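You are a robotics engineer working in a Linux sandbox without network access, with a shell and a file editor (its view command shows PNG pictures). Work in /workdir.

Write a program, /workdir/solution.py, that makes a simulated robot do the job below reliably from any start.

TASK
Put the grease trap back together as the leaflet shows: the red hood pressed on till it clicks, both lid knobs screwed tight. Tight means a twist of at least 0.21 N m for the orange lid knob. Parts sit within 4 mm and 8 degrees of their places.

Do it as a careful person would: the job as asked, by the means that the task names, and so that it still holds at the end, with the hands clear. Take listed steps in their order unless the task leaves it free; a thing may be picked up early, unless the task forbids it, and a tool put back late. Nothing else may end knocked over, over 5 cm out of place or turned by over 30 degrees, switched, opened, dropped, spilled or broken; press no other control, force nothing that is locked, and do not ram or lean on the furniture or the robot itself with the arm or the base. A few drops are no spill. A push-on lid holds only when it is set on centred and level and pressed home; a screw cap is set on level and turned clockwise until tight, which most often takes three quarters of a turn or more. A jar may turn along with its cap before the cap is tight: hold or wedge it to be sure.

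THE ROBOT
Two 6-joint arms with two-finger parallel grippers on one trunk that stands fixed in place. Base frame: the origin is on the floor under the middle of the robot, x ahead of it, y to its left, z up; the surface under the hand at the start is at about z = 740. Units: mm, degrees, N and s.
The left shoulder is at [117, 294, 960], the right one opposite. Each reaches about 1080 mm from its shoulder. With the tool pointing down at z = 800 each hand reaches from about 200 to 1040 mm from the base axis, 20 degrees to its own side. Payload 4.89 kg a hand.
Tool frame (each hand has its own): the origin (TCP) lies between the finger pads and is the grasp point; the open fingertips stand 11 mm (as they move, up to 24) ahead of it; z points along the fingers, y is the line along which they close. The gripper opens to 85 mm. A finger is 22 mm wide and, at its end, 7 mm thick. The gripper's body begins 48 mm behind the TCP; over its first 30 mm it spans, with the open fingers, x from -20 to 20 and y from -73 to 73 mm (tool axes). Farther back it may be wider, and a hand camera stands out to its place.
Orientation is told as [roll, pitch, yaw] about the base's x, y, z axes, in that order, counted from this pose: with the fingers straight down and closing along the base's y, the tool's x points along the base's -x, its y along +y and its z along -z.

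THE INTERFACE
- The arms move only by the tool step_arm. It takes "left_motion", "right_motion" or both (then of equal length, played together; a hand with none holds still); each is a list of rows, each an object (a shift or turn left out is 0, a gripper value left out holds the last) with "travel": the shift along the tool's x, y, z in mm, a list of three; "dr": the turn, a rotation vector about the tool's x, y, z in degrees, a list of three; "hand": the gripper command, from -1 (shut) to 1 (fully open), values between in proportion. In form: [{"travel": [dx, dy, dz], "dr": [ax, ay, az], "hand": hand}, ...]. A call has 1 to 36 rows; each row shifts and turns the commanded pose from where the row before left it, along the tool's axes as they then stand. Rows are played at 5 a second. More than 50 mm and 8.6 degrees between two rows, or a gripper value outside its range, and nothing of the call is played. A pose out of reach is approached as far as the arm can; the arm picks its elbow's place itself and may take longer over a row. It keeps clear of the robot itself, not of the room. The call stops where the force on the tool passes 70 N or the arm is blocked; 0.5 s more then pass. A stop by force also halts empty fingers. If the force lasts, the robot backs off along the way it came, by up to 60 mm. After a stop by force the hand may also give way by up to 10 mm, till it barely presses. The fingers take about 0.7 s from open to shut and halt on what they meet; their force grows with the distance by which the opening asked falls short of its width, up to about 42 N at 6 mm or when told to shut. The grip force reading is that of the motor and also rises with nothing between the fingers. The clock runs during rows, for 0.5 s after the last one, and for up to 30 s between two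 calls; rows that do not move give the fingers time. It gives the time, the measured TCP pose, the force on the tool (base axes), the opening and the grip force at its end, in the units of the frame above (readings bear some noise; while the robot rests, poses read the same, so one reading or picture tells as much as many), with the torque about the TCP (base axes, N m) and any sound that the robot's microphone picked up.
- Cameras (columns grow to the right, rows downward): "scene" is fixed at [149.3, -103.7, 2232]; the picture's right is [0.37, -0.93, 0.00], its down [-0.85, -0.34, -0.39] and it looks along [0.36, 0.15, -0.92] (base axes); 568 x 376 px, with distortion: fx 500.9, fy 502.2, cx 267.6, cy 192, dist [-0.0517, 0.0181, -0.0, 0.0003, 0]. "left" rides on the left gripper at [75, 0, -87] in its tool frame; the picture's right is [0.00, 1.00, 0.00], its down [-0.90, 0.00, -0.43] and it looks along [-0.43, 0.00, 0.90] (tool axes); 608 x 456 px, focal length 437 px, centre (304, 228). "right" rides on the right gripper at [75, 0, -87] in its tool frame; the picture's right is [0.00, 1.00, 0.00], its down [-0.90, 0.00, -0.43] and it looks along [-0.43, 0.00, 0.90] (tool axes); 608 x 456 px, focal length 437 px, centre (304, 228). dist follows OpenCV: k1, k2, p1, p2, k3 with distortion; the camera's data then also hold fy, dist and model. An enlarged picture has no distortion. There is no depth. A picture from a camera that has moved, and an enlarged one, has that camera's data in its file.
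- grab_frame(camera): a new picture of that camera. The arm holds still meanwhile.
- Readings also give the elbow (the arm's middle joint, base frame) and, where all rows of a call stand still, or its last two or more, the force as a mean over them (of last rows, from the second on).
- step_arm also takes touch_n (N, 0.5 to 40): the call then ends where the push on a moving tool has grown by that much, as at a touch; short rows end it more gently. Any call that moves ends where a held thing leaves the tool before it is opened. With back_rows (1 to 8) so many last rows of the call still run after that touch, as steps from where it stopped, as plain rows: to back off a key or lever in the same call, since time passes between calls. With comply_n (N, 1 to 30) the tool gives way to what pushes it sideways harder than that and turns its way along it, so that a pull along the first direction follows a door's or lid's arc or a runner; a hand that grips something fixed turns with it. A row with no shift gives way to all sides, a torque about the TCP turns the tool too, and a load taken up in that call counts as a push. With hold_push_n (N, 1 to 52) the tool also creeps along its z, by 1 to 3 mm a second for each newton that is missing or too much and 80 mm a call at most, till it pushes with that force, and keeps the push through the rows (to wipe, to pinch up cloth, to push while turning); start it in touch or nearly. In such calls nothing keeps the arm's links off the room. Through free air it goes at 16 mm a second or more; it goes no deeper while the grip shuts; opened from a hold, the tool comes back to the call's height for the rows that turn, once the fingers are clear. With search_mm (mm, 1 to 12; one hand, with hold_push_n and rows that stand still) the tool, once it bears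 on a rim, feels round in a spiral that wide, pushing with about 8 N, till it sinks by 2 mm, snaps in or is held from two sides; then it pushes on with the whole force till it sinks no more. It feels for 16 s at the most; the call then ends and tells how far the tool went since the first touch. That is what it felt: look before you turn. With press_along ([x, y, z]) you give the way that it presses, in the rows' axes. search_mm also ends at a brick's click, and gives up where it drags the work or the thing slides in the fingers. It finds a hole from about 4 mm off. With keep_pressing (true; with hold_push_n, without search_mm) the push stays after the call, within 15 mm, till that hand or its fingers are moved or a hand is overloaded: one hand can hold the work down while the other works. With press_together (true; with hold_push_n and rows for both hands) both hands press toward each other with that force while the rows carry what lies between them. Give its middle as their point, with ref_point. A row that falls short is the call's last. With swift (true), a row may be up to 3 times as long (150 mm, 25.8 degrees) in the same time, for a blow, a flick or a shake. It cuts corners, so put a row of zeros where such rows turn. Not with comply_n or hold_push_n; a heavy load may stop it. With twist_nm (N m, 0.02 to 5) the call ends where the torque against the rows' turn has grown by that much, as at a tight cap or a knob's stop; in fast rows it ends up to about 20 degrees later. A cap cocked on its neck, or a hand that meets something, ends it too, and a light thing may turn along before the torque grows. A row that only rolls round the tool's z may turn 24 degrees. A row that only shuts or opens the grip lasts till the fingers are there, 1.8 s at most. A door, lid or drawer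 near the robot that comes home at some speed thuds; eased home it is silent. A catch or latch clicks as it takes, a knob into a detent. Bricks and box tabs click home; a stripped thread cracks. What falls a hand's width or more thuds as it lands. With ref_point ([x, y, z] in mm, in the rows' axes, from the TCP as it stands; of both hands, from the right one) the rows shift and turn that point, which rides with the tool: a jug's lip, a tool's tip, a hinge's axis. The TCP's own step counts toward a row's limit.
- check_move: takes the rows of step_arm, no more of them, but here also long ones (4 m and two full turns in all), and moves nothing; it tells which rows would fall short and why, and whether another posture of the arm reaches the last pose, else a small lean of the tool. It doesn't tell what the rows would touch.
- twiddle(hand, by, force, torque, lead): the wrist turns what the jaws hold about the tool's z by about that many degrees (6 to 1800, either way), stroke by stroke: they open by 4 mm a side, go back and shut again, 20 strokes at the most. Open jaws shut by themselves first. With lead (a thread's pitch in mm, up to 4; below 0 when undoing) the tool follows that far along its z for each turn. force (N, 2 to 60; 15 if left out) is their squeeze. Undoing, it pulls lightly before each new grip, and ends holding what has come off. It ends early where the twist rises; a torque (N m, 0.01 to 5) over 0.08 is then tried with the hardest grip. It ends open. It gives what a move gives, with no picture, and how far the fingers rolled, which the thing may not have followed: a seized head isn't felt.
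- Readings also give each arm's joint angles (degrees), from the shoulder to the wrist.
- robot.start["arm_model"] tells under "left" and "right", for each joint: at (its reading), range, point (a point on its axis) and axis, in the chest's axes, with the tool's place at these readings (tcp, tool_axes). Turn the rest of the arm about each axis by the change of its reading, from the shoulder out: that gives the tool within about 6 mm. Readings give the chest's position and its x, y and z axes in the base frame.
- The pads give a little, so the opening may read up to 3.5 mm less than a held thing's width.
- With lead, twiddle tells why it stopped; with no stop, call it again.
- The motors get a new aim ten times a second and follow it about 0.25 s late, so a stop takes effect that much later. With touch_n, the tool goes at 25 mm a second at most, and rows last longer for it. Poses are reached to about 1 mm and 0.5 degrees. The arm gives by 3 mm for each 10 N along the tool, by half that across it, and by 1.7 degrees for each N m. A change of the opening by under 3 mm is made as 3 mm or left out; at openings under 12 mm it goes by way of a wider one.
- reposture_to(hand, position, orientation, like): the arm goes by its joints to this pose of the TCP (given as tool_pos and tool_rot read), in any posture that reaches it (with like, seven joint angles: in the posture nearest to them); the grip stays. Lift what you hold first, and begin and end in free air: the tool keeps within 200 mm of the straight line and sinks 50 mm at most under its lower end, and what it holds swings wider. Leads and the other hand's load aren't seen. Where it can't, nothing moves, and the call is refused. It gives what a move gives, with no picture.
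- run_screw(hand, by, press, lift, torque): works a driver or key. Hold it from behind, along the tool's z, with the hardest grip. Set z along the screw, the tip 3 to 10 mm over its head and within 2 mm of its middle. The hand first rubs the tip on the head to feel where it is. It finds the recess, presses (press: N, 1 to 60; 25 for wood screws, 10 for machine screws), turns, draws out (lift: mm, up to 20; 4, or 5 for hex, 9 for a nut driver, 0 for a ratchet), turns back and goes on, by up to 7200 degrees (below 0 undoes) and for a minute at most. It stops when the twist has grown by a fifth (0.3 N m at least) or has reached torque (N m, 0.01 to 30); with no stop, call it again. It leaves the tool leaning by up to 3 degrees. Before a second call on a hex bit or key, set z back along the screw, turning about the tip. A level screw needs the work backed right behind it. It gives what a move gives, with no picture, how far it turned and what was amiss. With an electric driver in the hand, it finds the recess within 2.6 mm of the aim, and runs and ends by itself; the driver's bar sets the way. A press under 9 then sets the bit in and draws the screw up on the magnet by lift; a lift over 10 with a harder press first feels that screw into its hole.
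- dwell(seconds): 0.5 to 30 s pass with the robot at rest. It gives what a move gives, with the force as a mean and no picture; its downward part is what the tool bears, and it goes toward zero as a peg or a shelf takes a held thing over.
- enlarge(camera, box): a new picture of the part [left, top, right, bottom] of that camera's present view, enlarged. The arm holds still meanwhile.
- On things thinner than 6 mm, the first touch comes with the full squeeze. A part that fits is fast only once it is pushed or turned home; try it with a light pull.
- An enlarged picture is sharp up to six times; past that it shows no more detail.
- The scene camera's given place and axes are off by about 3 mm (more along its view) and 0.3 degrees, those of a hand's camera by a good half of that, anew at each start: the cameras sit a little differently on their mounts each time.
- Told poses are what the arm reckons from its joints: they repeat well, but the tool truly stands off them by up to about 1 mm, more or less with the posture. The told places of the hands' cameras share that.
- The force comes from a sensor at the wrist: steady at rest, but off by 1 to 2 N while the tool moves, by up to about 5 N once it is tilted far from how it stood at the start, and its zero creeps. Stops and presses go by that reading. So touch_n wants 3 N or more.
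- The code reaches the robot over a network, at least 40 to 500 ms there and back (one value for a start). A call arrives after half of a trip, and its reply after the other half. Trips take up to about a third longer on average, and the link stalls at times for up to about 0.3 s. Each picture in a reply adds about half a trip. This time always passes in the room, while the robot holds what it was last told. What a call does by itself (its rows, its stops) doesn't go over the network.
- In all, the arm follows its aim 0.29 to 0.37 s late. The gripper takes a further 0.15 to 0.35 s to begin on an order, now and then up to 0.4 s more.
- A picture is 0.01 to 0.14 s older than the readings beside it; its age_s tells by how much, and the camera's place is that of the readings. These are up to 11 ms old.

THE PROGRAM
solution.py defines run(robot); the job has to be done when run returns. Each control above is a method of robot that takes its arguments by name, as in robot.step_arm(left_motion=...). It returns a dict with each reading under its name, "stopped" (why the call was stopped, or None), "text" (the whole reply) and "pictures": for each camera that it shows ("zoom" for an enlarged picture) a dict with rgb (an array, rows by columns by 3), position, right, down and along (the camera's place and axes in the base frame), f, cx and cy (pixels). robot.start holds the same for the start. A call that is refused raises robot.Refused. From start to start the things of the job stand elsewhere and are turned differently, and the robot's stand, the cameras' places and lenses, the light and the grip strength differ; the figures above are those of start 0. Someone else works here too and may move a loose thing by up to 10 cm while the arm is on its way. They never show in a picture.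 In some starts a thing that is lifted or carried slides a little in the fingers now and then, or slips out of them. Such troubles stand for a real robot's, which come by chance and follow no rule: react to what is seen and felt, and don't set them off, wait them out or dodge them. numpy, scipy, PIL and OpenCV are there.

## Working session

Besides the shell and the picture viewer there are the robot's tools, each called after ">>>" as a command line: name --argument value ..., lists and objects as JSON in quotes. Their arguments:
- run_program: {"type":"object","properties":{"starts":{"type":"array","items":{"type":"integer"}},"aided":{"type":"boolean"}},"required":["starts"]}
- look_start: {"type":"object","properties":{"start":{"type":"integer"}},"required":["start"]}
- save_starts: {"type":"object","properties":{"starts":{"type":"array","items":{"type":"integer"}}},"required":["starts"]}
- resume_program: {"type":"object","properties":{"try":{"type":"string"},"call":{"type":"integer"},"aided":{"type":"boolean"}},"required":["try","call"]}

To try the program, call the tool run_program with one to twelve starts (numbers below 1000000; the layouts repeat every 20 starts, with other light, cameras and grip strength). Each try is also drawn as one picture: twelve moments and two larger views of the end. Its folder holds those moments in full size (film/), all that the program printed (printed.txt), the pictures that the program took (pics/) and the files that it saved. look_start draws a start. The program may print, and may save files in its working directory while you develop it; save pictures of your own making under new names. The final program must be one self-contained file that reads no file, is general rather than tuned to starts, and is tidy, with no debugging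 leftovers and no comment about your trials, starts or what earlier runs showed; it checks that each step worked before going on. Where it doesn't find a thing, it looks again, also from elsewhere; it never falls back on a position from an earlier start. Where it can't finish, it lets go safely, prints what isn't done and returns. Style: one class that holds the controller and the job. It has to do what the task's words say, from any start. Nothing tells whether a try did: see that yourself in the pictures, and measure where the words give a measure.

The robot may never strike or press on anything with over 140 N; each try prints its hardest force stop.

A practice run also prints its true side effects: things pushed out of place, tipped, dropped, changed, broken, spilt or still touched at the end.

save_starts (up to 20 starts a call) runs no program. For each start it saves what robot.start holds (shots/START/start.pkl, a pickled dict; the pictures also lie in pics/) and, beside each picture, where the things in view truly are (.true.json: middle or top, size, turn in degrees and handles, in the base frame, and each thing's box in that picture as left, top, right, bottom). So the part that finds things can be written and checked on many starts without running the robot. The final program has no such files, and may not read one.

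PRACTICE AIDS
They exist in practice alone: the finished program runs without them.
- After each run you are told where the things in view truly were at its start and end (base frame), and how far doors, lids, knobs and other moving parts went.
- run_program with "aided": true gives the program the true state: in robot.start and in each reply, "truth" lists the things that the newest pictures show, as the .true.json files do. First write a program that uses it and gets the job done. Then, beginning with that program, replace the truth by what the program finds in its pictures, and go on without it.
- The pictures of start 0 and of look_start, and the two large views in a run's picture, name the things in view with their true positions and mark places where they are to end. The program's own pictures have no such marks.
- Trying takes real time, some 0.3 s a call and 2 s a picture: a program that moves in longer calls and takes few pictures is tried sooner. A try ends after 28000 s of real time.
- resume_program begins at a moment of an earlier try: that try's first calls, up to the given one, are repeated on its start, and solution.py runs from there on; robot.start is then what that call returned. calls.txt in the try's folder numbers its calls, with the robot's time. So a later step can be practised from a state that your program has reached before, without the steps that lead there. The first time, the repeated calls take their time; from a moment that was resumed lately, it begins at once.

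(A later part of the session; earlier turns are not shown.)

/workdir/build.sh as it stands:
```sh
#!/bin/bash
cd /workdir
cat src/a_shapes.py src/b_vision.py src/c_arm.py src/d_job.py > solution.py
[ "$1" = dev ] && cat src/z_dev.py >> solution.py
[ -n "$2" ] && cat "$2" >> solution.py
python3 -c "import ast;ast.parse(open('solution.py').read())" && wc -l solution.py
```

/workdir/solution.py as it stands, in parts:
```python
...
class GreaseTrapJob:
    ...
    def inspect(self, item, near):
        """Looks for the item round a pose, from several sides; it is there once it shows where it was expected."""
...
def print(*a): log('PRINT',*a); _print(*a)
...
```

```bash
cd /workdir && sed -n 330,660p src/d_job.py; cat src/z_dev.py
```

```text
        cost = effort(hand, tool, needed_rise, CLEAR_HEIGHT - pose[2, 3])
        if cost == np.inf:
            return cost
        room = clearance(apply(tool, hand_points(opening)), self.obstacles(item))
        wanted_room = 14 if item.way is item.thing else 35
        was_blocked = any(apart(tool, other) < 30 and norm(turn_of(inv(tool) @ other)) < 25 for other in self.blocked)
        return cost + max(0.0, wanted_room - room) / 3 + 40 * (room < 1) + 10 * was_blocked

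    def best_turn(self, hand, item, pose, *how):
        """The cost and the turn of the best way round to have the hand on a part at that pose."""
        step = 10 if item.way.is_round else 180 if item.way is item.thing else 360
        return min((self.cost_of(hand, item, pose @ upright(yaw=turn), *how), turn) for turn in range(0, 360, step))

    def plan(self, item):
        """Chooses the hand, its lean and which way round it takes and sets the part."""
        thing, options = item.thing, []
        for hand, lean, seat in itertools.product(HANDS, range(0, 31, 6), self.free_seats(thing)):
            grasp = grasp_of(thing, lean)
            take_cost, take_turn = self.best_turn(hand, item, item.pose, grasp, thing.width + thing.margin, 40)
            set_cost, set_turn = self.best_turn(hand, item, self.trap.pose @ seat, grasp, thing.width + LET_GO,
                                                hover_height(thing))
            change_cost = 0.5 * (hand in self.parked) + 0.5 * (hand not in self.camera_shift)
            options.append(SimpleNamespace(
                cost=take_cost + set_cost + change_cost + lean / 4, item=item, thing=thing, hand=hand, grasp=grasp,
                width=thing.width, source=item.pose @ upright(yaw=take_turn), seat=seat,
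                target=seat @ upright(yaw=set_turn)))
        return cheapest(options)

    # ------------------------------------------------------------ taking and setting

    def place(self, item):
        """Takes a part from the table and sets it on its seat."""
        for lost in (self.trap, item):
            if lost.is_lost:
                self.search(lost)
        self.rescue(item)
        plan = self.plan(item)
        if plan.hand not in self.camera_shift:
            self.calibrate(plan.hand)
        if item.thing is LID and apart(item.pose, self.trap.pose) > 150:  # Once it is held, the lid hides the trap.
            self.travel(plan.hand, viewpoint(plan.hand, self.trap.pose, 390), OPEN)
            if not self.sight_trap(self.look(plan.hand)):
                self.lose(self.trap)
        self.take(plan)
        try:
            self.insert(plan)
        except Trouble as trouble:
            if self.is_gripping(plan):
                raise
            print(f"Trouble: {trouble}.")
        self.let_go(plan)
        under_hand = upright((*self.aim[plan.hand][:2, 3], TABLE))
        if apart(under_hand, self.trap.pose @ plan.seat) > 60 or not self.sits(plan.hand, item, plan.seat):
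            item.pose, item.has_fallen = under_hand, True
            self.lose(item)
        item.seat = plan.seat
        return plan

    def take(self, plan):
        """Comes down on a part, looking twice on the way whether it is still there, and grips it."""
        hand, thing = plan.hand, plan.thing
        over = thing.top - thing.tips + 12
        grip = plan.source @ plan.grasp
        self.travel(hand, raised(grip, max(over + 30, CLEAR_HEIGHT + 25 - grip[2, 3])), OPEN)
        self.sight_source(plan)
        grip = plan.source @ plan.grasp
        self.descend(hand, between(self.aim[hand], raised(grip, over), 5), thing.width + thing.margin)
        self.sight_source(plan)
        grip = plan.source @ plan.grasp
        self.follow(hand, arrival(self.aim[hand], raised(grip, over - 4)))
        self.descend(hand, between(self.aim[hand], grip, 4))
        self.grip(plan)
        view = self.look(hand)
        plan.taken_at, plan.held = view.tool, centred(inv(view.tool) @ plan.source)
        plan.seen = inv(view.tool) @ fit(thing, view.tool @ plan.held, [view], IN_HAND, (5, 3, 2)).pose

    def sight_source(self, plan):
        """Measures the part from close by; where it was expected its edges will do, as glare may hide its colour."""
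        item, view = plan.item, self.look(plan.hand)
        found, unmoved = self.sightings(view, item, plan.source), fit(item.thing, plan.source, [view], STANDING)
        if unmoved.support >= max([LIKELY] + [sighting.score for sighting in found]):
            item.pose = unmoved.pose
        elif found:
            item.way, item.pose = found[0].thing, found[0].pose
        else:
            self.lose(item)
        if item.way is not item.thing or norm((item.pose - plan.source)[:3, 3]) > 12:
            self.lose(item)
        plan.source = nearest_way(item.pose, plan.source, plan.thing.is_round)

    def descend(self, hand, path, opening=None):
        if self.follow(hand, path, opening, touch_n=6) and norm((self.aim[hand] - path[-1])[:3, 3]) > 3:
            self.blocked.append(path[-1])
            raise Trouble(f"the {hand} hand met something on its way down")

    def grip(self, plan):
        self.set_opening(plan.hand, SHUT)
        self.carrying = plan
        if self.width(plan.hand) < 2:
            plan.item.empty.append(plan.source)
        if not self.is_gripping(plan):
            self.lose(plan.item)

    def tool_at_seat(self, plan):
        return self.trap.pose @ plan.target @ inv(plan.held)

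    def short_of_seat(self, plan):
        return (self.tool(plan.hand) - self.tool_at_seat(plan))[2, 3]

    def line_up(self, plan):
        """Measures the held part and the trap from high over the seat."""
        goal = self.tool_at_seat(plan)
        self.travel(plan.hand, raised(goal, max(CLEAR_HEIGHT + plan.grasp[2, 3], TABLE + 270) - goal[2, 3]))
        view = self.look(plan.hand)
        self.sight_held(view, plan)
        if plan.thing is not LID:
            hide(view, [apply(view.tool @ plan.held, corners(solid + [[-2], [2]])) for solid in plan.thing.solids])
            if not self.sight_trap(view):
                self.lose(self.trap)
        if plan.thing is KNOB:
            self.sight_stud(view, plan.seat)

    def way_in(self, plan, nudge):
        """The tool's path from over the seat to just past it: slow where the part enters and where it lands."""
        hand, thing = plan.hand, plan.thing
        seat = rigid((self.trap.pose @ plan.seat)[:3, :2] @ nudge) @ self.trap.pose @ plan.target
        entry, side = thing.entry - plan.seat[2, 3], 0

        def tool_at(height, shift=0.0, slant=0.0):
            return seat @ rigid((side * shift, 0, height), (0, side * slant, 0)) @ inv(plan.held)

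        if thing is BAFFLE or thing is WEIR:  # One corner goes in first and then slides down its wall.
            side = -np.sign(seat[:3, 0] @ (seat[:3, 3] - shoulder(hand)))
            stations = [(tool_at(entry + 12, -3, 3), 0), (tool_at(entry, -3, 3), 2), (tool_at(entry, 0.6, 3), 1.2),
                        (tool_at(entry - 6, 0.6, 3), 1.2), (tool_at(entry - 14), 1.2)]
        else:
            stations = [(tool_at(hover_height(thing)), 0), (tool_at(entry + 4), 5), (tool_at(max(entry - 9, 4)), 1.2)]
        path = [stations[0][0]]
        for pose, step in stations[1:] + [(tool_at(4), 5), (tool_at(-7), 1.2)]:
            path += between(path[-1], pose, step, 0.5)
        return path

    def insert(self, plan):
        """Lowers the held part till it rests on its seat; if it catches, tries again a little aside."""
        hand, thing = plan.hand, plan.thing
        plan.rest = self.trap.pose @ plan.seat
        for nudge in NUDGES:
            self.line_up(plan)
            path = self.way_in(plan, nudge)
            self.follow(hand, arrival(self.aim[hand], path[0]))
            self.follow(hand, path[1:], touch_n=4)
            if self.short_of_seat(plan) > 2.5:
                self.sight_held(self.look(hand), plan)
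            for feeling in ({}, {"search_mm": 3}):
                if thing.is_round and self.short_of_seat(plan) > 2.5:
                    self.push_down(hand, 10, **feeling)
            if -6 < self.short_of_seat(plan) < 3.5:
                plan.rest = self.tool(hand) @ plan.held
                return
        raise Trouble(f"the {thing.name} does not go onto its seat")

    def let_go(self, plan):
        hand, self.carrying = plan.hand, None
        self.set_opening(hand, plan.width + LET_GO)
        self.track(hand)
        self.move(hand, within_reach(hand, raised(self.aim[hand], plan.thing.top - plan.thing.tips + 10)), 10)

    def put_back(self):
        """Sets a held part down where it was taken; a hand that has lost it just opens."""
        plan = self.carrying
        if plan and self.is_gripping(plan):
            with suppress(Trouble):
                self.travel(plan.hand, raised(plan.taken_at, 45))
                self.move(plan.hand, raised(plan.taken_at, -3), 3, touch_n=4)
        if plan:
            with suppress(Trouble):
                self.let_go(plan)

    # ------------------------------------------------------------ fallen parts

    def free_spots(self, item):
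        """The roomiest places on the table among those where parts have stood and midway between them."""
        places = [other.pose[:2, 3] for other in self.items]
        spots = [upright((*(a + b) / 2, TABLE)) for a, b in itertools.combinations_with_replacement(places, 2)]
        return sorted(spots, key=lambda spot: -clearance([spot[:3, 3]], self.obstacles(item)))[:6]

    def plan_rescue(self, item):
        """Chooses the hand, the move and the spot that best help a fallen part up."""
        way, options = item.way, []
        targets = [spot @ upright(yaw=yaw) for spot in self.free_spots(item) for yaw in range(0, 360, 20)]
        for hand, grip in itertools.product(HANDS, way.holds):
            then, release, opening = grip.then or way, release_of(way, grip), grip.width + 24
            take_cost, turn = self.best_turn(hand, item, item.pose, grip.grasp, opening, 70)
            source, tools = item.pose @ upright(yaw=turn), [release, release @ BACK_OFF]
            if then is not item.thing:
                tools.append(then.holds[0].grasp)
            for target in targets:
                cost = take_cost + sum(self.cost_of(hand, item, target, tool, opening, 70) for tool in tools)
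                options.append(SimpleNamespace(
                    cost=cost + 10 * (then is way), item=item, thing=way, hand=hand, grasp=grip.grasp,
                    width=grip.width, opening=opening, source=source, taken_at=source @ grip.grasp, then=then,
                    target=target, set_at=target @ release))
        return cheapest(options)

    def rescue(self, item):
        """Makes a part stand upright, if it doesn't."""
        for _ in range(5):
            if item.way is item.thing:
                return
            print(f"The {item.thing.name} has to be turned upright.")
            if item.way is PROPPED_BASKET:
                self.topple(item)
            else:
                self.carry_over(self.plan_rescue(item))
        raise Trouble(f"the {item.thing.name} does not come upright")

    def topple(self, item):
        """Rolls a basket that is propped on its handle onto its side, by a push at its ridge with the shut fingers."""
        options = []
        for hand, yaw, lean in itertools.product(HANDS, range(0, 360, 20), (0, 15, 30)):
            tools = [pointing_down((x, 0, 90), yaw, lean) @ rigid(-fingertip(SHUT) * UP) for x in (45, -30)]
            cost = lean / 10 + sum(self.cost_of(hand, item, item.pose, tool, SHUT, 40) for tool in tools)
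            options.append(SimpleNamespace(cost=cost, thing=item.thing, hand=hand, tools=item.pose @ tools))
        plan = cheapest(options)
        (start, end), item.is_lost = plan.tools, True
        self.travel(plan.hand, raised(start, 60), SHUT)
        self.descend(plan.hand, between(self.aim[plan.hand], start, 5))
        self.move(plan.hand, end, 3, touch_n=6)
        item.pose = item.pose @ rigid((-28, 0, 0))
        self.search(item)

    def carry_over(self, plan):
        """Takes a fallen part and sets it down on a free spot; the hand comes and goes along its fingers."""
        hand, item, before = plan.hand, plan.item, plan.taken_at @ BACK_OFF
        self.travel(hand, raised(before, 90), plan.opening)
        self.descend(hand, between(self.aim[hand], before, 5) + between(before, plan.taken_at, 4))
        self.grip(plan)
        item.is_lost = True
        self.travel(hand, raised(plan.set_at, 30))
        self.move(hand, plan.set_at, 3, touch_n=4)
        self.carrying, item.way, item.pose = None, plan.then, plan.target
        self.set_opening(hand, plan.opening)
        self.move(hand, plan.set_at @ BACK_OFF, 8)
        if item.way is item.thing:
            self.search(item)

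    # ------------------------------------------------------------ pressing and screwing

    def press_hood(self, plan):
        """Presses on the middle of the hood with the shut fingers till it clicks."""
        hand, lean = plan.hand, lean_of(plan.grasp)
        fingertips = rigid((FINGER_HALF_WIDTH * (lean > 1), 0, fingertip(SHUT)))
        on_top = raised(self.trap.pose @ plan.target, HOOD.top) @ pointing_down(lean=lean) @ inv(fingertips)
        self.travel(hand, raised(on_top, 35), SHUT)
        self.move(hand, raised(on_top, -4), 2.5, touch_n=4)
        for force in (28, 38, 48):
            self.push_down(hand, force)
            if self.clicked:
                break
        self.move(hand, raised(on_top, 30), 10)
        if not self.clicked:
            raise Trouble("the hood did not click")

    def screw_knob(self, plan):
        """Turns a knob clockwise, stroke by stroke, till it is tight."""
        hand, lid_top = plan.hand, self.trap.pose[2, 3] + LID_TOP
        knob = upright(plan.rest[:3, 3], yaw_of(self.trap.pose @ plan.target))

        def tool_at(turn, sink=0.0):
            return raised(knob, -min(sink, max(0.0, knob[2, 3] - lid_top))) @ upright(yaw=turn) @ plan.grasp

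        first, last = self.stroke_ends(plan, tool_at)
        self.travel(hand, raised(tool_at(first), 25), KNOB.width + LET_GO)
        self.descend(hand, between(self.aim[hand], tool_at(first), 4))
        for _ in range(4 + 2000 // (first - last + 8)):
            self.set_opening(hand, SHUT)
            if not self.is_gripping(plan):
                raise Trouble("the fingers did not close on the lid knob")
            end = self.stroke(hand, knob, lambda turn: tool_at(turn, THREAD_PITCH * (first - turn) / 360), first, last)
            knob = tool_at(0, THREAD_PITCH * (first - end) / 360) @ inv(plan.grasp)
            loaded = self.twist(hand, knob)
            self.set_opening(hand, KNOB.width + LET_GO)
            if loaded - self.twist(hand, knob) > TWIST_NEEDED:
                break
            self.follow(hand, [tool_at(turn) for turn in np.linspace(end, first, int((first - end) / 7.5) + 2)])
        else:
            raise Trouble("the lid knob does not get tight")
        self.let_go(plan)
        if not self.sits(hand, plan.item, rigid((*plan.seat[:2, 3], LID_TOP))):
            raise Trouble("the lid knob is not down on the lid")

    def stroke_ends(self, plan, tool_at):
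        """The turns, counter-clockwise and clockwise, between which the hand can hold the knob."""
        points, around = hand_points(KNOB.width + LET_GO), self.obstacles(plan.item)

        def is_free(turn):
            tool = tool_at(turn)
            return effort(plan.hand, tool, 25, 25) < np.inf and clearance(apply(tool, points), around) > 1

        return [way * 8 * len(list(itertools.takewhile(is_free, range(way * 8, way * 360, way * 8))))
                for way in (1, -1)]

    def stroke(self, hand, knob, tool_at, first, last):
        """Turns briskly till the knob resists, then in small steps while the twist grows; gives the turn reached."""
        if not self.follow(hand, [tool_at(turn) for turn in range(first - 8, last - 1, -8)], twist_nm=0.1):
            return last
        middle = (first + last) / 2
        turn, twists = middle + wrap(yaw_of(self.aim[hand]) - yaw_of(knob) - middle), [-np.inf] * 7
        while turn - 4 >= last:
            turn -= 4
            self.follow(hand, [tool_at(turn)])
            twists.append(self.twist(hand, knob))
            if twists[-1] > TWIST_AIMED or twists[-1] < twists[-8] + 0.03:
                break
        return turn

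    def twist(self, hand, knob):
        """The torque on the hand about the knob's axis."""
        lever = (self.tool(hand) - knob)[:3, 3] / 1000
        return self.readings[f"{hand}_wrist_torque"][2] + np.cross(lever, self.readings[f"{hand}_force"])[2]


def run(robot):
    GreaseTrapJob(robot).run()


import pickle, time, traceback
TN={'trap':'steel grease trap','standpipe':'white standpipe','hood':'red pipe hood','blue baffle':'blue baffle','yellow weir plate':'yellow weir plate','basket':'green strainer basket','lid':'grey trap lid','lid knob':'orange lid knob'}
np.set_printoptions(suppress=True,precision=1,linewidth=200)
_print=print
def log(*a): _print(*a,file=open('log.txt','a'))
def print(*a): log('PRINT',*a); _print(*a)
def six(T): return np.r_[T[:3,3],turn_of(T)]
class Spy:
    def __init__(s,r): s.r=r; s.start=r.start; s.Refused=r.Refused; s.n=0; s.truth=None
    def __getattr__(s,k):
        def f(**a):
            s.n+=1; o=getattr(s.r,k)(**a); s.truth=o.get('truth') or s.truth
            if k not in('grab_frame','enlarge'):
                h='left' if 'left_motion' in a or a.get('hand')=='left' else 'right'
                ex=[l[:90] for l in o['text'].split('\n') if not l.startswith(('left','right','time','chest'))]
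                log('   #%d'%s.n,o['time_s'],h[0],len(a.get(h+'_motion',[])),{x:y for x,y in a.items() if 'motion' not in x and x not in('press_along','ref_point')},o[h+'_tool_pos'],o[h+'_tool_rot'],'F',o[h+'_force'],o[h+'_wrist_torque'],'w',o[h+'_grip_width'],*ex)
            return o
        return f
class Dev(GreaseTrapJob):
    nv=0; tag=''
    def look(s,hand):
        v=super().look(hand); s.nv+=1
        log('   view',s.nv,s.tag,hand)
        return v
    def true(s,name,near):
        T=s.robot.truth or []
        if isinstance(T,dict): T=T.get('things',[])
        T=[t for t in T if t['name']==TN[name]]
        if not T: return None
        t=min(T,key=lambda t:norm(np.array(t['centre'][:2])-near[:2,3])); return (t['centre'],t['yaw'],t['tilt'],t['foot_top_z'])
    def survey(s):
        super().survey()
        for it in [s.trap]+s.items: log('survey',it.thing.name,it.pose[:3,3],round(yaw_of(it.pose),1))
    def sightings(s,view,item,near=None):
        f=super().sightings(view,item,near)
        if f or near is not None: log('   cand',item.thing.name,[(round(float(a.score),2),[k for k,w in enumerate(FALLEN) if w is a.thing],*a.pose[:3,3].round(1).tolist(),round(float(yaw_of(a.pose)),1)) for a in f[:3]])
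        return f
    def search(s,item): log('SEARCH',item.thing.name); super().search(item)
    def calibrate(s,hand):
        super().calibrate(hand); log('calib',hand,six(s.camera_shift[hand]).round(2).tolist(),s.trap.pose[:3,3],round(yaw_of(s.trap.pose),2))
    def sight_trap(s,view):
        th,off=s.landmark(); r=fit(th,s.trap.pose@off,[view],NEARLY_KNOWN); old=s.trap.pose
        ok=super().sight_trap(view); log('trap',round(r.support,2),s.trap.pose[:3,3],round(yaw_of(s.trap.pose),2),'change',six(inv(old)@s.trap.pose).round(2).tolist()); return ok
    def plan(s,item,*a):
        p=super().plan(item,*a); log('PLAN',item.thing.name,p.hand,'lean',round(lean_of(p.grasp)),'cost',round(p.cost,1),'yaws',round(yaw_of(p.source)),round(yaw_of(s.trap.pose@p.target))); return p
    def plan_rescue(s,item):
        t0=time.time(); p=super().plan_rescue(item); log('took',time.time()-t0); log('RIGHTING',p.hand,round(p.cost,1),p.taken_at[:3,3],round(yaw_of(p.taken_at)),round(lean_of(p.taken_at)),p.set_at[:3,3],round(yaw_of(p.set_at)),round(lean_of(p.set_at))); return p
    def sight_held(s,view,plan):
        old=plan.held; super().sight_held(view,plan); r=fit(plan.item.thing,view.tool@plan.seen,[view],SLIDING,(2,))
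        log('inhand',plan.thing.name,round(r.support,2),'slid',round((inv(old)@plan.held)[2,3],1),'believed',(view.tool@plan.held)[:3,3],s.true(plan.item.thing.name,view.tool))
    def let_go(s,plan):
        if s.carrying and not s.is_gripping(plan):
            n=plan.thing.name; log('FELL',n,'call',s.robot.n,'from',plan.source[:3,3],'tool',s.tool(plan.hand)[:3,3],'in trap',apply(inv(s.trap.pose),s.tool(plan.hand)[:3,3]))
        super().let_go(plan)
    def line_up(s,plan):
        if hasattr(plan,'lined'): log('RETRY',plan.thing.name,'short',round(s.short_of_seat(plan),1))
        plan.lined=1; super().line_up(plan)
    def push_down(s,hand,force,**o):
        if s.carrying: log('SPIRAL' if o else 'PUSH',s.carrying.thing.name,round(s.short_of_seat(s.carrying),1))
        super().push_down(hand,force,**o)
    def insert(s,plan):
        super().insert(plan); log('inserted',plan.thing.name,round(s.short_of_seat(plan),1),'off',(s.tool(plan.hand)-s.tool_at_seat(plan))[:2,3])
    def sits(s,hand,item,seat):
        n=s.nv; r=super().sits(hand,item,seat); log('sits',item.thing.name,r,'looks',s.nv-n,s.true(item.thing.name,s.tool(hand))); return r
    def twist(s,hand,knob):
        t=super().twist(hand,knob); log('   twist',round(t,2)); s.tw=getattr(s,'tw',[])+[t]; return t
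    def screw_knob(s,plan):
        super().screw_knob(plan); log('TIGHT',round(s.tw[-2],2),'after opening',round(s.tw[-1],2),'time',s.readings['time_s'])
class Rec(Dev):
    def look(s,hand):
        real=s.robot.r.grab_frame; box_={}
        g=Spy.__getattr__(s.robot,'grab_frame')
        def grab(**a): o=g(**a); box_['p']=o['pictures'][hand]; return o
        s.robot.grab_frame=grab
        v=super().look(hand); del s.robot.grab_frame
        st=[f.name for f in traceback.extract_stack()][-5:-1]
        p=box_['p']; h=s.carrying
        pickle.dump(dict(png=cv2.imencode('.png',p['rgb'])[1],f=p['f'],cx=p['cx'],cy=p['cy'],pose=v.pose,tool=v.tool,width=s.width(hand),hand=hand,stack=st,trap=s.trap.pose,
            items=[(i.thing.name,i.pose,i.seat) for i in s.items],hold=h and (h.thing.name,getattr(h,'held',None),getattr(h,'source',None),getattr(h,'seen',None)),truth=s.robot.truth),open('v%03d.pkl'%s.nv,'wb'))
        return v
EXTRA=None
def run(robot):
    (EXTRA or Rec)(Spy(robot)).run()
```

```bash
cd /workdir && grep -n -B14 -A14 "RETRY" runs/046_start66/log.txt | cut -c1-220; echo ------; grep -n -B12 -A12 "RETRY" runs/046_start67/log.txt | cut -c1-220
```

```text
139-   cand blue baffle [(0.86, [], 848.9, 221.6, 746.0, -0.9), (0.52, [], 829.4, 233.1, 746.4, -1.0)]
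140-   #80 225.3 l 5 {} [847.8, 221.9, 905.3] [-0.2, -5.9, -0.8] F [-1.0, 0.3, 0.3] [-0.04, -0.14, 0.0] w 36.4
141-   #81 228.1 l 9 {'touch_n': 6} [847.4, 221.3, 880.3] [-0.2, -5.9, -0.8] F [-0.4, 0.6, 0.4] [-0.09, -0.05, 0.0] w 36.4
142-   #82 229.9 l 1 {} [847.4, 221.3, 880.4] [-0.2, -5.9, -0.8] F [-0.5, 0.2, 0.4] [-0.06, -0.06, 0.01] w 12.0
143-   view 31  left
144-   #84 236.2 l 23 {} [781.3, -18.0, 1064.5] [-0.2, -6.2, -112.6] F [-0.3, 0.6, 0.0] [-0.07, -0.05, 0.02] w 12.0
145-   view 32  left
146-inhand blue baffle 0.62 slid 0.0 believed [780.2 -19.6 930.1] None
147-trap 0.99 [753.6 -11.1 740.1] -22.6 change [-0.09, -0.1, -0.29, 0.01, -0.01, -0.03]
148-   #86 239.4 l 7 {} [797.9, -23.3, 1021.5] [-0.1, -8.8, -112.5] F [-0.2, -0.1, -0.4] [0.01, -0.04, 0.01] w 12.0
149-   #87 247.6 l 36 {'touch_n': 4} [796.3, -27.6, 936.2] [0.4, -5.9, -112.6] F [-0.3, 0.3, 0.3] [-0.03, -0.06, 0.02] w 12.0
150-   #88 251.1 l 23 {'touch_n': 4} [796.3, -27.6, 883.8] [0.4, -5.8, -112.6] F [0.0, 0.0, 1.0] [0.08, 0.0, 0.04] w 12.0 stopped in row 13 (left hand): the force on the tool changed by as much as was asked; the 
151-   view 33  left
152-inhand blue baffle 0.69 slid -1.3 believed [796.7 -28.9 748. ] None
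153:RETRY blue baffle short 3.9
154-   #90 255.1 l 11 {} [782.8, -19.1, 1064.4] [-0.1, -5.9, -112.5] F [0.0, 0.3, -0.6] [-0.03, 0.01, 0.0] w 12.0
155-   view 34  left
156-inhand blue baffle 0.65 slid 0.0 believed [782.1 -20.1 928.6] None
157-trap 0.98 [753.5 -11.3 740.2] -22.63 change [-0.03, -0.15, 0.1, 0.01, -0.01, -0.04]
158-   #92 258.2 l 7 {} [799.1, -22.6, 1023.1] [-0.2, -9.0, -112.8] F [0.1, -0.5, -0.2] [0.08, 0.01, 0.0] w 12.0
159-   #93 266.5 l 36 {'touch_n': 4} [796.9, -26.5, 937.6] [-0.1, -6.0, -112.7] F [0.0, -0.1, 0.2] [0.0, -0.01, 0.0] w 12.0
160-   #94 270.4 l 23 {'touch_n': 4} [797.1, -26.7, 883.8] [-0.2, -5.9, -112.7] F [-0.6, -0.2, 1.3] [0.09, -0.13, 0.02] w 12.0 stopped in row 15 (left hand): the force on the tool changed by as much as was asked; the 
161-   view 35  left
162-inhand blue baffle 0.84 slid -3.9 believed [796.2 -27.6 744.2] None
163-inserted blue baffle -0.1 off [0.7 0.9]
164-   #96 272.7 l 1 {} [797.1, -26.7, 883.8] [-0.2, -5.9, -112.7] F [-0.3, -0.2, 1.1] [0.04, -0.06, 0.02] w 19.9
165-   #97 274.8 l 5 {} [796.4, -26.2, 911.3] [-0.2, -5.9, -112.7] F [-0.2, -0.4, 0.4] [0.06, -0.03, -0.01] w 19.9
166-   #98 277.0 l 6 {} [795.8, -28.9, 1019.7] [-0.2, -5.9, -112.6] F [0.1, 1.1, 0.1] [-0.15, 0.01, 0.0] w 85.1
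167-   view 36  left
------
151-   #81 199.5 l 9 {'touch_n': 6} [807.4, 399.3, 879.1] [0.1, 0.1, 21.5] F [-0.3, 0.8, 0.4] [-0.11, 0.01, 0.02] w 35.6
152-   #82 201.1 l 1 {} [807.5, 399.3, 879.2] [0.1, 0.1, 21.5] F [0.3, 0.9, 0.7] [-0.17, 0.09, 0.03] w 12.0
153-   view 31  left
154-   #84 205.4 l 17 {} [699.3, 110.8, 1063.2] [0.2, 0.2, 8.5] F [0.7, 0.0, -1.1] [-0.01, 0.17, 0.01] w 12.0
155-   view 32  left
156-inhand blue baffle 0.92 slid 0.0 believed [698.6 111.2 929.3] None
157-trap 0.97 [692.8 157.2 740.1] -81.62 change [0.23, 0.08, 0.01, -0.0, -0.0, -0.13]
158-   #86 207.8 l 7 {} [695.9, 110.8, 1020.6] [0.2, -2.9, 8.1] F [0.7, 0.5, -1.0] [-0.06, 0.17, 0.03] w 12.0
159-   #87 215.7 l 36 {'touch_n': 4} [699.9, 111.7, 936.5] [0.0, 0.3, 8.1] F [0.6, 0.1, -0.9] [0.02, 0.03, 0.04] w 12.0
160-   #88 218.2 l 23 {'touch_n': 4} [699.7, 111.7, 900.8] [0.0, 0.2, 8.1] F [0.8, 0.9, -2.2] [-0.07, -0.04, 0.02] w 12.0 stopped in row 9 (left hand): the force on the tool changed by as much as was asked; the c
161-   view 33  left
162-inhand blue baffle 0.94 slid 0.0 believed [699.  111.5 766.9] None
163:RETRY blue baffle short 22.7
164-   #90 221.2 l 10 {} [699.3, 111.6, 1063.2] [-0.1, 0.2, 8.6] F [1.0, 0.0, -1.0] [0.01, 0.18, 0.0] w 12.0
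165-   view 34  left
166-inhand blue baffle 0.92 slid 0.0 believed [698.6 111.2 929.3] None
167-trap 0.97 [692.9 157.3 740.2] -81.64 change [-0.11, 0.12, 0.05, -0.0, 0.0, -0.01]
168-   #92 223.7 l 7 {} [696.6, 111.8, 1020.6] [0.0, -2.9, 8.6] F [0.3, 0.7, -0.1] [-0.07, 0.09, 0.02] w 12.0
169-   #93 231.6 l 36 {'touch_n': 4} [700.7, 112.0, 936.6] [0.2, -0.2, 8.6] F [-0.3, 0.6, -1.2] [-0.07, 0.01, 0.01] w 12.0
170-   #94 236.0 l 23 {'touch_n': 4} [700.4, 111.8, 877.2] [0.1, 0.3, 8.6] F [-0.4, 0.2, 0.3] [-0.01, 0.05, 0.03] w 12.0 stopped in row 19 (left hand): the force on the tool changed by as much as was asked; the 
171-inserted blue baffle -0.9 off [ 0.4 -0.1]
172-   #95 237.3 l 1 {} [700.4, 111.8, 877.2] [0.1, 0.3, 8.6] F [-0.1, 0.0, -0.5] [0.01, 0.05, 0.04] w 20.0
173-   #96 239.1 l 5 {} [700.4, 111.8, 905.1] [0.1, 0.3, 8.6] F [-0.2, 0.6, -1.0] [-0.08, 0.02, 0.01] w 20.0
174-   #97 241.0 l 6 {} [699.6, 112.8, 1019.4] [-0.2, 0.5, 8.6] F [0.0, 0.8, -0.8] [-0.1, 0.05, 0.02] w 85.2
175-   view 35  left
--
185-   #103 250.7 l 5 {} [790.0, 446.6, 886.9] [-0.2, 0.1, 21.4] F [0.0, 0.1, 0.0] [-0.02, 0.03, 0.04] w 36.4
186-   #104 253.3 l 9 {'touch_n': 6} [789.2, 446.2, 861.4] [-0.2, 0.1, 21.4] F [0.0, 0.3, -0.4] [-0.04, 0.03, 0.04] w 36.4
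187-   #105 254.8 l 1 {} [789.2, 446.1, 861.4] [0.3, 0.1, 21.4] F [0.6, 0.2, -0.5] [-0.02, 0.14, 0.04] w 12.0
188-   view 38  left
189-   #107 259.1 l 17 {} [688.0, 191.1, 1045.4] [0.3, 0.0, 8.5] F [0.4, 1.0, -0.8] [-0.11, 0.14, 0.03] w 12.0
190-   view 39  left
191-inhand yellow weir plate 0.87 slid 0.0 believed [687.6 191.8 929.3] None
192-trap 0.92 [692.7 157.6 740.2] -81.63 change [-0.12, -0.34, 0.23, 0.0, -0.01, 0.01]
193-   #109 261.6 l 7 {} [685.3, 190.9, 1002.4] [0.2, -2.7, 8.2] F [-0.1, 0.0, -0.8] [0.02, 0.06, 0.0] w 12.0
194-   #110 265.3 l 36 {'touch_n': 4} [682.2, 190.1, 985.8] [0.1, -2.9, 8.3] F [1.8, 0.7, -1.4] [0.0, -0.17, 0.01] w 12.0 stopped in row 16 (left hand): the force on the tool changed by as much as was asked; the 
195-   view 40  left
196-inhand yellow weir plate 0.87 slid 0.0 believed [687.8 191.2 869.9] None
197:RETRY yellow weir plate short 125.5
198-   #112 267.5 l 6 {} [687.4, 190.8, 1044.9] [0.0, 0.4, 8.3] F [-0.1, 0.8, -1.7] [-0.1, 0.03, 0.04] w 12.0
199-   view 41  left
200-inhand yellow weir plate 0.85 slid 0.0 believed [686.3 190.7 928.8] None
201-trap 0.92 [693.1 157.4 740.3] -81.62 change [0.24, 0.33, 0.04, -0.0, -0.0, 0.01]
202-   #114 269.9 l 7 {} [686.1, 191.4, 1002.6] [-0.1, -2.6, 8.3] F [0.2, 0.2, -0.7] [-0.02, 0.08, 0.02] w 12.0
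203-   #115 277.9 l 36 {'touch_n': 4} [688.0, 191.3, 913.2] [0.0, 0.2, 8.4] F [-0.8, 0.3, -1.1] [-0.03, -0.06, 0.03] w 12.0
204-   #116 282.1 l 22 {'touch_n': 4} [690.2, 191.2, 859.3] [0.0, 0.1, 8.4] F [0.3, 0.1, 0.2] [-0.01, 0.1, 0.05] w 12.0 stopped in row 18 (left hand): the force on the tool changed by as much as was asked; the 
205-inserted yellow weir plate -1.1 off [1.6 0.1]
206-   #117 283.4 l 1 {} [690.2, 191.2, 859.3] [0.0, 0.1, 8.4] F [0.5, 0.3, -0.2] [-0.03, 0.12, 0.05] w 20.0
207-   #118 285.1 l 5 {} [690.0, 191.0, 887.0] [0.0, 0.1, 8.4] F [-0.5, 0.7, -0.8] [-0.09, -0.01, 0.02] w 20.0
208-   #119 287.2 l 7 {} [688.4, 191.8, 1019.8] [0.0, 0.2, 8.4] F [0.1, 0.1, -0.3] [-0.02, 0.07, 0.02] w 85.2
209-   view 42  left
```

```bash
cd /workdir && cp -r src tmp/src_046 && ./build.sh && python3 -c "
import solution, inspect
print([n for n,o in vars(solution).items() if inspect.isclass(o) and o.__module__=='solution'])" && grep -n -i -E "open\(|pickle|truth|log\(|start [0-9]|trial|TODO" solution.py; awk 'length>120' solution.py | wc -l; md5sum solution.py; rm -rf __pycache__
```

```text
1286 solution.py
['Trouble', 'GreaseTrapJob']
0
968b1db99a313120ee81d55b1b809ac0  solution.py
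```

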